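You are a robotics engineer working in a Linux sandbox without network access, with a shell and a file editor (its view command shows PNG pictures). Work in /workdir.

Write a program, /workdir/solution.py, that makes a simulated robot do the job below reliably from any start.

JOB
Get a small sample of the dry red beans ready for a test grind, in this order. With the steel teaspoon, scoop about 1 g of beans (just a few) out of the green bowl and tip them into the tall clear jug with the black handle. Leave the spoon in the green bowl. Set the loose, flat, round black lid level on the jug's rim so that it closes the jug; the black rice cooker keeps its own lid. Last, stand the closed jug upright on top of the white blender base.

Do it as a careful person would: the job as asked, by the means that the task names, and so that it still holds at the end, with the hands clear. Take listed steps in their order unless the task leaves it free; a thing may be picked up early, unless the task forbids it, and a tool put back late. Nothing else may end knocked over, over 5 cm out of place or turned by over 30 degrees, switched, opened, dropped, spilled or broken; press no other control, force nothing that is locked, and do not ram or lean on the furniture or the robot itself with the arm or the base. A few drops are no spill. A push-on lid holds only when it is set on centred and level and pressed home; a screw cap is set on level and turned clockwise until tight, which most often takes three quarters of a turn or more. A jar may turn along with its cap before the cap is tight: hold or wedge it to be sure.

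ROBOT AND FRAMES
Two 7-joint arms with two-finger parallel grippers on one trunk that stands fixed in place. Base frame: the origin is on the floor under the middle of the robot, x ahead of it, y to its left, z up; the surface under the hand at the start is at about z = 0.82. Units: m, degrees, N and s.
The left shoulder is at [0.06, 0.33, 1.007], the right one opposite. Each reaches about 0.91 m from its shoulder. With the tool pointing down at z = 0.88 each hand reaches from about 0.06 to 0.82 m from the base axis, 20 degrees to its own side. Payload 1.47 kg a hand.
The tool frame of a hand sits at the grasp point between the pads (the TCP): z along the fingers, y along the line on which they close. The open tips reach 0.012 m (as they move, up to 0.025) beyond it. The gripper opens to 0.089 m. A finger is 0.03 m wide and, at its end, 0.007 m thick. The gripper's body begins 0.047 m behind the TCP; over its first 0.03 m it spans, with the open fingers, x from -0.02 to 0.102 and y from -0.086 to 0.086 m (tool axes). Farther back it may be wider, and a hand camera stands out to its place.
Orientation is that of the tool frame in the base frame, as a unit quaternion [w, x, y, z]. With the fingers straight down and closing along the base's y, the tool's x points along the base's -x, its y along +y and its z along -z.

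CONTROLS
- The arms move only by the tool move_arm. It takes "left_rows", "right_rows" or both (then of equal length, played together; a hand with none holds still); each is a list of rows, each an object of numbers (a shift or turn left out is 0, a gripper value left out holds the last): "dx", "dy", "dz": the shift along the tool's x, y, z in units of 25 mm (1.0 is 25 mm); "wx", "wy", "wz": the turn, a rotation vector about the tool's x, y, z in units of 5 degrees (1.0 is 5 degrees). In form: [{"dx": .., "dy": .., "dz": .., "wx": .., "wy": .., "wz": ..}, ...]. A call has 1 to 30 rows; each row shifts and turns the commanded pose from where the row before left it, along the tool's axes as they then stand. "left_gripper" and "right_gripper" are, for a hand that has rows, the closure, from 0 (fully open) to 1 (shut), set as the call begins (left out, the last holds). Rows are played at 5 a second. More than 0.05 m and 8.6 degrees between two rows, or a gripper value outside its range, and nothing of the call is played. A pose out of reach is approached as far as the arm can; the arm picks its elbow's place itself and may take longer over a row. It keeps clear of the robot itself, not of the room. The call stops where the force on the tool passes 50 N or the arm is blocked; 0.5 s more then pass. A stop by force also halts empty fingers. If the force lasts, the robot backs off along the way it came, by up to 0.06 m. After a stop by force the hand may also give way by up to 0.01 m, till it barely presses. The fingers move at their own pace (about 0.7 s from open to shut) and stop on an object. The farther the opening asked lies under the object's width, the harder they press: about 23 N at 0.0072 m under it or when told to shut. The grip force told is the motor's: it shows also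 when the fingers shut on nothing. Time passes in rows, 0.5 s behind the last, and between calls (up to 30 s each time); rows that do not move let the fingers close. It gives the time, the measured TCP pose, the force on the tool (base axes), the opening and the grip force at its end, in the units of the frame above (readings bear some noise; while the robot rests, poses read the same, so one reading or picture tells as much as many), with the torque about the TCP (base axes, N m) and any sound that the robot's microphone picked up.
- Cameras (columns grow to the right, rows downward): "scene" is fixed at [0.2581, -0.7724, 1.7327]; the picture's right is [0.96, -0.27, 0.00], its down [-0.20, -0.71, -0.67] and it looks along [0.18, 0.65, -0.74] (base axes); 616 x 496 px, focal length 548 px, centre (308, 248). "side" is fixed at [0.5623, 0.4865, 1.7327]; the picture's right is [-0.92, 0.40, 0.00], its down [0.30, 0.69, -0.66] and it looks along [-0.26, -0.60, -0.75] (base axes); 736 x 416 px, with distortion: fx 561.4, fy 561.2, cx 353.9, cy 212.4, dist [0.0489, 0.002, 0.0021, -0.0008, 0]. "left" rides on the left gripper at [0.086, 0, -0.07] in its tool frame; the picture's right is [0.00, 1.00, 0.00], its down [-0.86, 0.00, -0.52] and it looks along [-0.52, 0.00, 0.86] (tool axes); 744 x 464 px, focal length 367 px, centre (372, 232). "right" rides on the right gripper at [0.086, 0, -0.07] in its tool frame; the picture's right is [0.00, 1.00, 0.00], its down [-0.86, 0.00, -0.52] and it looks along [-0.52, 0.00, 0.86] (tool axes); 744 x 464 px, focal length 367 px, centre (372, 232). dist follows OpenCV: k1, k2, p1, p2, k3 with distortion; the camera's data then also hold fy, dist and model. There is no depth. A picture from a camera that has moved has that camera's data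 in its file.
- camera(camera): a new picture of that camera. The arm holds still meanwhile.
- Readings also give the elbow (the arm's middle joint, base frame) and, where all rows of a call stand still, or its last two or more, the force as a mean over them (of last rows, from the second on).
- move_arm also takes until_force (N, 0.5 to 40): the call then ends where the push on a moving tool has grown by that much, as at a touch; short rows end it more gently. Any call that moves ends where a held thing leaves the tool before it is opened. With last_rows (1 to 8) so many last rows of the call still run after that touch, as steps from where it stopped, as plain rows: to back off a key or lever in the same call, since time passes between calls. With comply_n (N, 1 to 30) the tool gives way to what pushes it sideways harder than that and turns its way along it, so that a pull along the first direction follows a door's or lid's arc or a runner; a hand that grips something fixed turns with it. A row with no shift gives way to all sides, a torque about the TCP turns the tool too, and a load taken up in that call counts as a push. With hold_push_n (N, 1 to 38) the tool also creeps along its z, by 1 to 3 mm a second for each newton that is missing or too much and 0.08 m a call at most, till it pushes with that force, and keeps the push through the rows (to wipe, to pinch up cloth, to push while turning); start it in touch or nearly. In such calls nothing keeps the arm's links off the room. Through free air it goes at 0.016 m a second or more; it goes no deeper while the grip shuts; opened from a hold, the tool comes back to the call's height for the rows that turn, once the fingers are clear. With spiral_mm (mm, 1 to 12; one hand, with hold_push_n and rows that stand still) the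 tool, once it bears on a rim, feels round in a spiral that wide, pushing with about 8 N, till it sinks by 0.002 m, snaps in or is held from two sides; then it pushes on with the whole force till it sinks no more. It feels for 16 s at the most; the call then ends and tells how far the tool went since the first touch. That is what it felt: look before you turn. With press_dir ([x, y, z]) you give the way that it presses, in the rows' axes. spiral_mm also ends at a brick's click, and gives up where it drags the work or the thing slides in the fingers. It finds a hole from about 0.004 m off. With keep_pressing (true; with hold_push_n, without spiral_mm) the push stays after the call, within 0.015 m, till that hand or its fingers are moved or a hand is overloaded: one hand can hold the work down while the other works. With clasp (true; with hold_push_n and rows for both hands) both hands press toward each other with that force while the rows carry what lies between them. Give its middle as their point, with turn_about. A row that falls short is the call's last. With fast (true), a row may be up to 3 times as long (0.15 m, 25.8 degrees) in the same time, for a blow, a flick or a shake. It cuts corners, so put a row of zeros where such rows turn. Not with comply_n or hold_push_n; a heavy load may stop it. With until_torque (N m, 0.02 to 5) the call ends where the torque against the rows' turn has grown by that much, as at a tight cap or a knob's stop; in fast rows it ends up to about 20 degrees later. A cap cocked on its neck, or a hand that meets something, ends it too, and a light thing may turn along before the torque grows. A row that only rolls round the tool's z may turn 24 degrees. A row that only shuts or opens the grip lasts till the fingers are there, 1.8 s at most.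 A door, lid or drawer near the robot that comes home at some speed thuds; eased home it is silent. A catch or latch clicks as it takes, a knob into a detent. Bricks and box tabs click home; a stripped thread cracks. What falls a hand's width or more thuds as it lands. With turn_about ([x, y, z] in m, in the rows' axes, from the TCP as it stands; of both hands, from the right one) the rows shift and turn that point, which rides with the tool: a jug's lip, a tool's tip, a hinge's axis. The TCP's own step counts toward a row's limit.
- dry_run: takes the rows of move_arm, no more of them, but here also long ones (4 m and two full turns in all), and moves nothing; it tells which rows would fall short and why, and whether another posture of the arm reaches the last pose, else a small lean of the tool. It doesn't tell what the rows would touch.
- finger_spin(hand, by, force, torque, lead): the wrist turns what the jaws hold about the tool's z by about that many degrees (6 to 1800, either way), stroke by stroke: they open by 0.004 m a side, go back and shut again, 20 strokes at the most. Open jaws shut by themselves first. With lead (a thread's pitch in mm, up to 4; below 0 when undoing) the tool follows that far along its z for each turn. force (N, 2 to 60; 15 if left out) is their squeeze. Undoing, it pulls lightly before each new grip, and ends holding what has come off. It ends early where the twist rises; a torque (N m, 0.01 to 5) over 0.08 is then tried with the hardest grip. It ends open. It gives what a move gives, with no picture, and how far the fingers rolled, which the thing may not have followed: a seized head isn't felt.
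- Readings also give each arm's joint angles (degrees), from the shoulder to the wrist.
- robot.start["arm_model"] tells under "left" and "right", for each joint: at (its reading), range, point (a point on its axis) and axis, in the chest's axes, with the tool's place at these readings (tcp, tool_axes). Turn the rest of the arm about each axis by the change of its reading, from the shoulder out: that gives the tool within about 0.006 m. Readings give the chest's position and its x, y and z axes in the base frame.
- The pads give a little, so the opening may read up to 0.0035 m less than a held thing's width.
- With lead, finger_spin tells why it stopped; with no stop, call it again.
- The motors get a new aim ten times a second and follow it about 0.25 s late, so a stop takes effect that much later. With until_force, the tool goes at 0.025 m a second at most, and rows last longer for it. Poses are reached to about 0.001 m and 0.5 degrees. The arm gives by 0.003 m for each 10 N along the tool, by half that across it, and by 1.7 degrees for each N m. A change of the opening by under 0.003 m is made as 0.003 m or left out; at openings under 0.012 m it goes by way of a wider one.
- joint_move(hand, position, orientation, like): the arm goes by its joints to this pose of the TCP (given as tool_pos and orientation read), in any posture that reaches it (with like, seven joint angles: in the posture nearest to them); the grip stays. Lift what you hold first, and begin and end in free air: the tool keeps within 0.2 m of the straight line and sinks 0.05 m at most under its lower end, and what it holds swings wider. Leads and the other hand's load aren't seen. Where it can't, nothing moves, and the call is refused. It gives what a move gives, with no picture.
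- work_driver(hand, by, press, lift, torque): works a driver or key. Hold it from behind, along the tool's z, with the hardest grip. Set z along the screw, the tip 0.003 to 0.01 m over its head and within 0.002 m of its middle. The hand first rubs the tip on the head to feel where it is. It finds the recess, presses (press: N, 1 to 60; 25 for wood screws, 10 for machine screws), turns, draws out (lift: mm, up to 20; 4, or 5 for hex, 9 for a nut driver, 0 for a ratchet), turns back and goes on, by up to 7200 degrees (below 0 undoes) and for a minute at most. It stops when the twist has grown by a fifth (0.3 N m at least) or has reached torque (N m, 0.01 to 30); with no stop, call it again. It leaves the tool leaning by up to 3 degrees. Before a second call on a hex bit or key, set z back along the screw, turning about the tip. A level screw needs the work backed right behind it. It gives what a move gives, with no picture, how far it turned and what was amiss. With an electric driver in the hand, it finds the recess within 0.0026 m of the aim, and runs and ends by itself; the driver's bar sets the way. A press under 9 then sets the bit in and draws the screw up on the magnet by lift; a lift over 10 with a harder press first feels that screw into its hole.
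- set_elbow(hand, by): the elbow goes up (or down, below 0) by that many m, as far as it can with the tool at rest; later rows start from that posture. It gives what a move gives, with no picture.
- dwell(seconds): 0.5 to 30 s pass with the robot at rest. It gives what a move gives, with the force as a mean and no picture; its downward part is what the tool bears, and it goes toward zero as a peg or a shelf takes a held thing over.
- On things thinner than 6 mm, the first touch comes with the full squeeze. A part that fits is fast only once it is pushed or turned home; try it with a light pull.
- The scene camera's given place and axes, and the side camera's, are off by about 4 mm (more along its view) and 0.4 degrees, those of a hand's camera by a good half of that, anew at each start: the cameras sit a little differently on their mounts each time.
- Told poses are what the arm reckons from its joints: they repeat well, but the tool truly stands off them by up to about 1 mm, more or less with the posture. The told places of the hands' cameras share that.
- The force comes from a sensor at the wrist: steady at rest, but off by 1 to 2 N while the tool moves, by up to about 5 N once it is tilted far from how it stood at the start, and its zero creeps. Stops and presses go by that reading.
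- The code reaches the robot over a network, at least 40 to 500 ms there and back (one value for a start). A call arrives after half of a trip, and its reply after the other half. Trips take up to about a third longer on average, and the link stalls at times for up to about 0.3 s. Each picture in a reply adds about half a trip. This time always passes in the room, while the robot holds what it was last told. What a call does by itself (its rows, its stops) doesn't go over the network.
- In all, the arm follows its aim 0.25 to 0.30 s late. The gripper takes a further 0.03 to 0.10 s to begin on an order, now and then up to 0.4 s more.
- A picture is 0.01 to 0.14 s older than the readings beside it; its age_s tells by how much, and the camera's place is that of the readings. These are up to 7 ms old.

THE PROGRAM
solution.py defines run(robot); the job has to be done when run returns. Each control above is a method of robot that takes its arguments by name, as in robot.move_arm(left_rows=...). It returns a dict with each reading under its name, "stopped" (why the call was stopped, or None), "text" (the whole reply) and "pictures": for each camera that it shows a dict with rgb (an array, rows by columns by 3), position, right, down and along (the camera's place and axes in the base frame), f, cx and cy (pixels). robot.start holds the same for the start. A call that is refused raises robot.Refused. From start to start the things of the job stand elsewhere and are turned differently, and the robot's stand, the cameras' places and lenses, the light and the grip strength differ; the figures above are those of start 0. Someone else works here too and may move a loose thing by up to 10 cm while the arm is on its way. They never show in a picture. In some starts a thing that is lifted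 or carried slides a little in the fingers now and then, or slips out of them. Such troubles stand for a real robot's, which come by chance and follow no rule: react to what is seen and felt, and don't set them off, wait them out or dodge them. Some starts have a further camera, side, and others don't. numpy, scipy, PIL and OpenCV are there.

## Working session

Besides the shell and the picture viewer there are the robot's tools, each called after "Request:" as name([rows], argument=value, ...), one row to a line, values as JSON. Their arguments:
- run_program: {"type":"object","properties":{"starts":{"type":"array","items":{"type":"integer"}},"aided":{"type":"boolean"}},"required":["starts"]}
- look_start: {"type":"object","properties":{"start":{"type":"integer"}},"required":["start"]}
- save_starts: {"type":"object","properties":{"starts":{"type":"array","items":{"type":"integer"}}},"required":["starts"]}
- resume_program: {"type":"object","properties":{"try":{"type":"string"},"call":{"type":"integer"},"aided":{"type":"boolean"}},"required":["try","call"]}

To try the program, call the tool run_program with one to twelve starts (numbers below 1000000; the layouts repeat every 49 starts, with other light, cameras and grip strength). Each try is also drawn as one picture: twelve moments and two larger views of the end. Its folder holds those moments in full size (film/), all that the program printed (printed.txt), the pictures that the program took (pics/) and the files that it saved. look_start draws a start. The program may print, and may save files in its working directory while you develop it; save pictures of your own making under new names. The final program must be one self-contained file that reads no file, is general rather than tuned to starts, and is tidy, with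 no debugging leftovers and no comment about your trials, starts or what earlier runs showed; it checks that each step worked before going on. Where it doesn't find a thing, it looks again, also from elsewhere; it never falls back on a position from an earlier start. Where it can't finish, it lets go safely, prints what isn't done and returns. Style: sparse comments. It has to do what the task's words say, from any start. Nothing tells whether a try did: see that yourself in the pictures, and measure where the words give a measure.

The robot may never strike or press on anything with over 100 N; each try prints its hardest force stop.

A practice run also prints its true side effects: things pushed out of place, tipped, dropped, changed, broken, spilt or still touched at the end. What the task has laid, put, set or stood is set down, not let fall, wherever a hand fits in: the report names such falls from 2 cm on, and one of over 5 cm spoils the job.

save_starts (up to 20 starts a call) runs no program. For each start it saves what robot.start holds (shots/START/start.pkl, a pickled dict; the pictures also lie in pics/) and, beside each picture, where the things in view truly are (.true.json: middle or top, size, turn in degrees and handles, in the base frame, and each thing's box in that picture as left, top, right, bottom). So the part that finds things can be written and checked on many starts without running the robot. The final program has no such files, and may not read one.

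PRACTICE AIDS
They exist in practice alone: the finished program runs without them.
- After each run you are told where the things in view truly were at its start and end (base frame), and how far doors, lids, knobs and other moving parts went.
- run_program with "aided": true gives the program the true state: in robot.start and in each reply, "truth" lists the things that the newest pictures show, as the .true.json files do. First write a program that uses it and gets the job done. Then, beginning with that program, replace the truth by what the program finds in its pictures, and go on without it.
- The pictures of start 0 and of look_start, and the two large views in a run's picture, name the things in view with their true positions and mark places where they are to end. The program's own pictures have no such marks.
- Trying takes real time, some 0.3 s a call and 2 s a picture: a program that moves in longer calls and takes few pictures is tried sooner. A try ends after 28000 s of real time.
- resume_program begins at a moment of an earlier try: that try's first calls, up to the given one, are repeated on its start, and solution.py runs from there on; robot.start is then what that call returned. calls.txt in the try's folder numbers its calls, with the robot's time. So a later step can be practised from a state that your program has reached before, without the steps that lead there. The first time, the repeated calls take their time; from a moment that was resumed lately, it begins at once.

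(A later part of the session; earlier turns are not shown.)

```bash
cd /workdir && ls -la . src dev runs && cat src/a_geom.py src/b_plan.py
```

```text
.:
total 84
drwxr-xr-x  9 agent agent  4096 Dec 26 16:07 .
drwxr-xr-x 22 root  root   4096 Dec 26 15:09 ..
drwxr-xr-x  2 agent agent  4096 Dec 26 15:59 dev
drwxr-xr-x  2 agent agent  4096 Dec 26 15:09 pics
drwxr-xr-x 18 agent agent  4096 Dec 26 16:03 runs
drwxr-xr-x 54 agent agent  4096 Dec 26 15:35 shots
-rw-r--r--  1 agent agent 41863 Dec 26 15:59 solution.py
drwxr-xr-x  2 agent agent  4096 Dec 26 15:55 src
drwxr-xr-x  3 agent agent  4096 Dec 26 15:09 start0
drwxr-xr-x  2 agent agent  4096 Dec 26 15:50 tmp

dev:
total 80
drwxr-xr-x 2 agent agent  4096 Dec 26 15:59 .
drwxr-xr-x 9 agent agent  4096 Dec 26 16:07 ..
-rw-r--r-- 1 agent agent  4750 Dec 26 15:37 base.py
-rw-r--r-- 1 agent agent  1432 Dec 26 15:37 e1.py
-rw-r--r-- 1 agent agent  2146 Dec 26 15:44 e2.py
-rw-r--r-- 1 agent agent  4078 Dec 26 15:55 e3.py
-rw-r--r-- 1 agent agent  3291 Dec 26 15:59 e4.py
-rw-r--r-- 1 agent agent  1593 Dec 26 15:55 fake.py
-rw-r--r-- 1 agent agent  1530 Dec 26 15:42 kin.py
-rw-r--r-- 1 agent agent 19327 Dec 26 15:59 log.py
-rw-r--r-- 1 agent agent   826 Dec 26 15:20 mont.py
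-rw-r--r-- 1 agent agent    53 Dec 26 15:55 pic0.py
-rw-r--r-- 1 agent agent  1528 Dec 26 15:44 simple.py
-rw-r--r-- 1 agent agent   263 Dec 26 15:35 tr.py
-rw-r--r-- 1 agent agent  2391 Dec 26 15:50 util.py

runs:
total 72
drwxr-xr-x 18 agent agent 4096 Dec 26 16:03 .
drwxr-xr-x  9 agent agent 4096 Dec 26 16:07 ..
drwxr-xr-x  4 agent agent 4096 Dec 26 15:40 004_start0
drwxr-xr-x  4 agent agent 4096 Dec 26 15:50 005_start0
drwxr-xr-x  4 agent agent 4096 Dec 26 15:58 006_start0
drwxr-xr-x  4 agent agent 4096 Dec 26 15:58 006_start49
drwxr-xr-x  4 agent agent 4096 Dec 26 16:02 007_start0
drwxr-xr-x  4 agent agent 4096 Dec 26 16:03 007_start1
drwxr-xr-x  4 agent agent 4096 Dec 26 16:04 007_start15
drwxr-xr-x  4 agent agent 4096 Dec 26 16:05 007_start22
drwxr-xr-x  4 agent agent 4096 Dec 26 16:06 007_start35
drwxr-xr-x  4 agent agent 4096 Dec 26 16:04 007_start38
drwxr-xr-x  4 agent agent 4096 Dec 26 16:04 007_start4
drwxr-xr-x  4 agent agent 4096 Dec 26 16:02 007_start49
drwxr-xr-x  4 agent agent 4096 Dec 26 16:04 007_start5
drwxr-xr-x  4 agent agent 4096 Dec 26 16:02 007_start50
drwxr-xr-x  4 agent agent 4096 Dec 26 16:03 007_start8
drwxr-xr-x  4 agent agent 4096 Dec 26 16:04 007_start9

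src:
total 32
drwxr-xr-x 2 agent agent  4096 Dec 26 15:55 .
drwxr-xr-x 9 agent agent  4096 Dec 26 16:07 ..
-rw-r--r-- 1 agent agent  2309 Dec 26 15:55 a_geom.py
-rw-r--r-- 1 agent agent 11524 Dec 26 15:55 b_plan.py
-rw-r--r-- 1 agent agent  5359 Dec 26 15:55 c_rig.py
"""Spoon a few beans into the blender jug, close the jug and stand it on the blender base."""
import cv2
import numpy as np
from scipy import ndimage
from scipy.optimize import least_squares
from scipy.spatial.transform import Rotation

HANDS = ("left", "right")
UP = np.array([0.0, 0.0, 1.0])
TABLE = 0.82
CUPBOARD_FRONT, CUPBOARD_UNDERSIDE = 0.47, 1.42
CAMERA_AT = np.array([0.086, 0.0, -0.07])

BOWL_R, BOWL_H = 0.069, 0.061
JUG_R, JUG_H = 0.068, 0.205
HANDLE_R, HANDLE_BAR = 0.108, 0.0085
LID_R, LID_H, KNOB_R = 0.073, 0.039, 0.024
BASE_R, BASE_H = 0.085, 0.150
MUG_R, MUG_H = 0.039, 0.095
COOKER_R, COOKER_H = 0.12, 0.20


class Trouble(Exception):
    """A step did not work out."""


# ---------------------------------------------------------------- geometry

def unit(v):
    v = np.asarray(v, float)
    return v / np.linalg.norm(v)


def turn(axis, degrees):
    return Rotation.from_rotvec(unit(axis) * np.radians(degrees)).as_matrix()


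def heading(degrees):
    a = np.radians(degrees)
    return np.stack([np.cos(a), np.sin(a), np.zeros_like(a)], -1)


def bearing(v):
    return float(np.degrees(np.arctan2(v[1], v[0])))


def wrap(degrees):
    return (degrees + 180) % 360 - 180


def at(xy, height):
    return np.array([xy[0], xy[1], TABLE + height])


def attitude(yaw, pitch=0.0, roll=0.0):
    """Axes with x toward yaw, dipped by pitch and rolled about itself."""
    return turn(UP, yaw) @ turn([0, 1, 0], pitch) @ turn([1, 0, 0], roll)


def pointing(yaw, lean=0.0):
    """Fingers down, the camera on the side of yaw, the fingers swung by lean toward yaw."""
    return attitude(yaw, -lean) @ np.diag([1.0, -1.0, -1.0])


def angle_between(a, b):
    return float(np.degrees(Rotation.from_matrix(a.T @ b).magnitude()))


def subdivide(poses, step, degrees):
    out = [poses[0]]
    for (p0, r0), (p1, r1) in zip(poses, poses[1:]):
        w = Rotation.from_matrix(r0.T @ r1).as_rotvec()
        n = int(max(np.linalg.norm(p1 - p0) / step, np.degrees(np.linalg.norm(w)) / degrees) - 1e-6) + 1
        out += [(p0 + t * (p1 - p0), r0 @ Rotation.from_rotvec(t * w).as_matrix()) for t in np.arange(1, n + 1) / n]
    return out


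def raised(pose, height):
    return pose[0] + height * UP, pose[1]


def backed(pose, distance):
    return pose[0] - distance * pose[1][:, 2], pose[1]


# ---------------------------------------------------------------- arm model and collisions

class Chain:
    """Kinematics of one arm, for many postures at once."""

    def __init__(self, model, chest):
        self.zero = np.radians(model["at"])
        self.low, self.high = np.radians(model["range"]).T
        self.points = np.array(model["point"]) + chest
        self.axes = np.array([unit(a) for a in model["axis"]])
        self.cross = np.array([np.cross(np.eye(3), a) for a in self.axes])
        self.tcp = np.array(model["tcp"]) + chest
        self.tool = Rotation.from_matrix(np.array(model["tool_axes"]).T).as_matrix()

    def forward(self, q):
        n = len(q)
        rot, shift = np.tile(np.eye(3), (n, 1, 1)), np.zeros((n, 3))
        points, axes = np.empty((n, 7, 3)), np.empty((n, 7, 3))
        for i, k in enumerate(self.cross):
            points[:, i], axes[:, i] = rot @ self.points[i] + shift, rot @ self.axes[i]
            a = (q[:, i] - self.zero[i])[:, None, None]
            rot = rot @ (np.eye(3) + np.sin(a) * k + (1 - np.cos(a)) * (k @ k))
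            shift = points[:, i] - rot @ self.points[i]
        return rot @ self.tcp + shift, rot @ self.tool, points, axes

    def solve(self, q, pose, steps):
        """Least-motion steps toward a pose, as the arm itself takes them."""
        for _ in range(steps):
            tcp, rot, points, axes = self.forward(q)
            miss = np.c_[pose[0] - tcp, 0.3 * Rotation.from_matrix(pose[1] @ rot.transpose(0, 2, 1)).as_rotvec()]
            jac = np.concatenate([np.cross(axes, tcp[:, None] - points), 0.3 * axes], 2)
            dq = (jac @ np.linalg.solve(jac.transpose(0, 2, 1) @ jac + 1e-5 * np.eye(6), miss[..., None]))[..., 0]
            q = np.clip(q + dq / np.maximum(1, np.abs(dq).max(1, keepdims=True) / 0.4), self.low, self.high)
        return q, np.linalg.norm(miss, axis=1)

    def balls(self, q):
        """Balls round the links (4 of the upper arm, 3 of the elbow, 8 of forearm and wrist), and the tool's pose."""
        tcp, rot, points, axes = self.forward(q)
        shoulder, upper, elbow, wrist = points[:, 0], points[:, 2], points[:, 3], points[:, 4]
        fore = wrist + axes[:, 4] * np.sum((elbow - wrist) * axes[:, 4], 1, keepdims=True)
        centres = [shoulder + t * (upper - shoulder) for t in (0.0, 0.3, 0.6, 0.9)]
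        centres += [elbow + 0.04 * axes[:, 3], elbow - 0.04 * axes[:, 3], fore]
        centres += [fore + t * (wrist - fore) for t in (0.25, 0.5, 0.75, 1.0)]
        centres += [wrist + 0.055 * axes[:, 5], wrist - 0.055 * axes[:, 5]]
        centres += [tcp - d * rot[:, :, 2] for d in (0.255, 0.21)]
        radii = [0.085, 0.075, 0.06, 0.055, 0.06, 0.06, 0.06, 0.055, 0.06, 0.07, 0.05, 0.042, 0.042, 0.045, 0.043]
        return np.stack(centres, 1), np.array(radii), tcp, rot


def hand_balls(opening):
    """Rows of x, y, z, radius in the tool frame; the first FINGER_BALLS are the fingers."""
    tip = 0.016 - 1.4 * opening ** 2
    sides = (-1, 1)
    balls = [(x, s * (opening / 2 + 0.006), tip - d, 0.008) for s in sides for x in (-0.008, 0.008) for d in (0, 0.016, 0.032)]
    for s in sides:
        balls += [(0, s * (0.02 + 0.5 * opening), -0.03 - 0.2 * opening, 0.015),
                  (0, s * (0.04 + 0.39 * opening), -0.047 - 0.25 * opening, 0.015),
                  (0.012, s * 0.04, -0.061, 0.014), (-0.012, s * 0.04, -0.061, 0.014),
                  (0, s * 0.025, -0.075, 0.029), (0, s * 0.022, -0.105, 0.033), (0, s * 0.013, -0.135, 0.038)]
    balls += [(0, 0, -0.074, 0.029), (-0.042, 0, -0.103, 0.026), (0.094, 0, -0.085, 0.022),
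              (0.066, 0, -0.106, 0.011), (0.048, 0, -0.12, 0.012), (0, 0, -0.168, 0.052)]
    return np.array(balls)


FINGER_BALLS = 12


def post(xy, radius, top, bottom=0.0):
    return [xy[0], xy[1], radius, TABLE + bottom, TABLE + top]


def jug_posts(xy, yaw, closed=False):
    out = heading(yaw)[:2]
    posts = [post(xy, JUG_R, JUG_H), post(xy + HANDLE_R * out, 0.009, 0.188, 0.085)]
    posts += [post(xy + r * out, 0.01, 0.191, 0.068) for r in (0.078, 0.094)]
    if closed:
        posts += [post(xy, LID_R, JUG_H + 0.02, JUG_H - 0.005), post(xy, KNOB_R, JUG_H + LID_H, JUG_H)]
    return posts


def post_gap(centres, radii, posts):
    """Least distance from each set of balls to upright cylinders."""
    if not len(posts):
        return np.ones(centres.shape[:-2])
    posts = np.asarray(posts, np.float32)
    c = centres[..., None, :].astype(np.float32)
    out = np.hypot(c[..., 0] - posts[:, 0], c[..., 1] - posts[:, 1]) - posts[:, 2]
    over = np.maximum(c[..., 2] - posts[:, 4], posts[:, 3] - c[..., 2])
    gap = np.hypot(np.maximum(out, 0), np.maximum(over, 0)) + np.minimum(np.maximum(out, over), 0)
    return (gap.min(-1) - radii).min(-1)


def cupboard_gap(centres, radii):
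    ahead, under = CUPBOARD_FRONT - centres[..., 0], CUPBOARD_UNDERSIDE - centres[..., 2]
    gap = np.hypot(np.maximum(ahead, 0), np.maximum(under, 0)) + np.minimum(np.maximum(ahead, under), 0)
    return (gap - radii).min(-1)


def ball_gap(a, ra, b, rb):
    square = np.sum(a * a, -1)[..., :, None] + np.sum(b * b, -1)[..., None, :] - 2 * a @ np.swapaxes(b, -1, -2)
    return (np.sqrt(np.maximum(square, 0)) - ra[:, None] - rb).min((-1, -2))


def placed(balls, tcp, rot):
    return tcp[:, None] + balls[:, :3] @ rot.transpose(0, 2, 1)


class Planner:
    """Judges and finds postures and ways for one arm. Scores are margins: 1 is ample, under 0 a collision."""

    STAND = [[0.06, 0.33, 0.065, 0.7, 1.0], [0.06, -0.33, 0.065, 0.7, 1.0], [-0.02, 0.0, 0.035, 0.7, 2.0]]

    def __init__(self, chain, things, other, opening, load=None, touch=()):
        self.chain, self.other = chain, other
        self.posts = [p for posts in things.values() for p in posts]
        self.untouched = [p for name, posts in things.items() if name not in touch for p in posts]
        self.hand = hand_balls(opening)
        self.tips = self.hand[:FINGER_BALLS] if load is None else np.r_[self.hand[:FINGER_BALLS], load]
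        self.hand = self.hand[FINGER_BALLS:]
        self.on_table = "table" in touch

    def hand_gap(self, tcp, rot):
        body, tips = placed(self.hand, tcp, rot), placed(self.tips, tcp, rot)
        gaps = [post_gap(body, self.hand[:, 3], self.posts), post_gap(tips, self.tips[:, 3], self.untouched),
                (body[..., 2] - self.hand[:, 3]).min(-1) - TABLE]
        if not self.on_table:
            gaps.append((tips[..., 2] - self.tips[:, 3]).min(-1) - TABLE)
        return np.min(gaps, 0)

    def hand_clearance(self, poses):
        poses = subdivide(poses, 0.015, 6)
        return float(self.hand_gap(np.array([p for p, _ in poses]), np.array([r for _, r in poses])).min())

    def arm_score(self, q):
        centres, radii, tcp, rot = self.chain.balls(q)
        coarse = np.r_[self.hand[[-1, -4, -5, -6]], [[0, 0, -0.09, 0.06], [0, 0, -0.04, 0.06]], self.tips[::3]]
        hand = placed(coarse, tcp, rot)
        far, far_r = np.concatenate([centres[:, 8:], hand], 1), np.r_[radii[8:], coarse[:, 3]]
        every, every_r = np.concatenate([centres, hand], 1), np.r_[radii, coarse[:, 3]]
        room = np.min([post_gap(centres[:, 2:], radii[2:], self.posts), cupboard_gap(every, every_r),
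                       (centres[:, 4:10, 2] - radii[4:10]).min(-1) - 0.96,
                       (centres[:, 10:, 2] - radii[10:]).min(-1) - TABLE - 0.02], 0)
        robot = np.min([post_gap(far, far_r, self.STAND), post_gap(centres[:, 2:8], radii[2:8], self.STAND[2:]),
                        ball_gap(far, far_r, centres[:, :3], radii[:3]) + 0.01,
                        ball_gap(hand, coarse[:, 3], centres[:, 3:9], radii[3:9]) + 0.01,
                        ball_gap(every, every_r, *self.other) - 0.02], 0)
        limits = np.degrees(np.minimum(q - self.chain.low, self.chain.high - q)).min(1)
        return np.min([room / 0.04, robot / 0.04, (limits - 4) / 16], 0)

    def follow(self, q, poses):
        """Postures after following poses by rows, and the worst score on the way."""
        worst = np.minimum(self.arm_score(q), 1.0)
        q = q.copy()
        for pose in subdivide(poses, 0.04, 9)[1:]:
            live = np.flatnonzero(worst > -1)
            if not len(live):
                break
            after, miss = self.chain.solve(q[live], pose, 4)
            jerk = np.degrees(np.abs(after - q[live])).max(1)
            worst[live] = np.min([worst[live], self.arm_score(after), (32 - jerk) / 12, 1.1 - miss / 0.001], 0)
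            q[live] = after
        return q, worst

    def postures(self, pose, now, count=60):
        rng = np.random.default_rng(0)
        seeds = rng.uniform([-30, -60, -60, 30, -120, -20, -170], [120, 60, 60, 150, 120, 160, 170], (count, 7))
        q, miss = self.chain.solve(np.r_[[now], np.radians(seeds)], pose, 24)
        q = q[miss < 5e-4]
        return q[self.arm_score(q) > 0] if len(q) else q

    def best_posture(self, poses, now):
        """The posture at the first pose from which the rest is best followed, and its score."""
        q = self.postures(poses[0], now)
        if not len(q):
            return None, -9.0
        worst = self.follow(q, poses)[1]
        best = np.argmax(worst - 0.06 * np.abs(q - now).max(1) - 0.05 * np.abs(q[:, 2]))
        return q[best], float(worst[best])

    def line_score(self, a, b, samples=16):
        """Score of straight joint moves from postures a to postures b."""
        a, b = np.broadcast_arrays(np.atleast_2d(a), np.atleast_2d(b))
        t = np.linspace(0, 1, samples)[:, None]
        q = (a[:, None] + t * (b - a)[:, None]).reshape(-1, 7)
        tcp, rot = self.chain.forward(q)[:2]
        score = np.minimum(self.arm_score(q), self.hand_gap(tcp, rot) / 0.04).reshape(-1, samples)
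        # an end that is already tight may be left or reached, as long as the way only gets freer
        allowed = np.minimum(score[:, :1] + 3 * t.T, score[:, -1:] + 3 * (1 - t.T))
        score = np.where(score >= allowed - 0.02, np.maximum(score, 0.6), score)
        tcp = tcp.reshape(-1, samples, 3)
        stray = np.linalg.norm(tcp - tcp[:, :1] - t * (tcp[:, -1:] - tcp[:, :1]), axis=2).max(1)
        sag = np.minimum(tcp[:, 0, 2], tcp[:, -1, 2]) - tcp[..., 2].min(1)
        return np.min([score.min(1), 0.5 + (0.17 - stray) / 0.02, 0.5 + (0.035 - sag) / 0.01], 0)

    def route(self, start, goal):
        """Postures to pass on the way to goal, or None."""
        if self.line_score(start, goal, 40)[0] >= 0.5:
            return [goal]
        rng = np.random.default_rng(1)
        length = lambda a, b: np.abs(a - b).max(-1) + 0.3 * np.abs(a - b).mean(-1)
        for spread in (0.25, 0.5, 0.8):
            via = start + rng.uniform(0.1, 0.9, (400, 1)) * (goal - start) + rng.normal(0, spread, (400, 7))
            via = np.clip(via, self.chain.low, self.chain.high)
            via = via[(self.arm_score(via) > 0.7) & (self.hand_gap(*self.chain.forward(via)[:2]) > 0.05)][:120]
            if not len(via):
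                continue
            first, last = via[self.line_score(start, via) >= 0.5], via[self.line_score(via, goal) >= 0.5]
            ways = [[v] for v in first if (v == last).all(1).any()]
            ways += [[a, b] for a in first[:15] for b in last[:15]]
            ways.sort(key=lambda w: len(w) * 0.7 + sum(map(length, [start] + w, w + [goal])))
            for way in ways[:80]:
                if self.line_score([start] + way, way + [goal], 40).min() >= 0.45:
                    return way + [goal]
        return None
```

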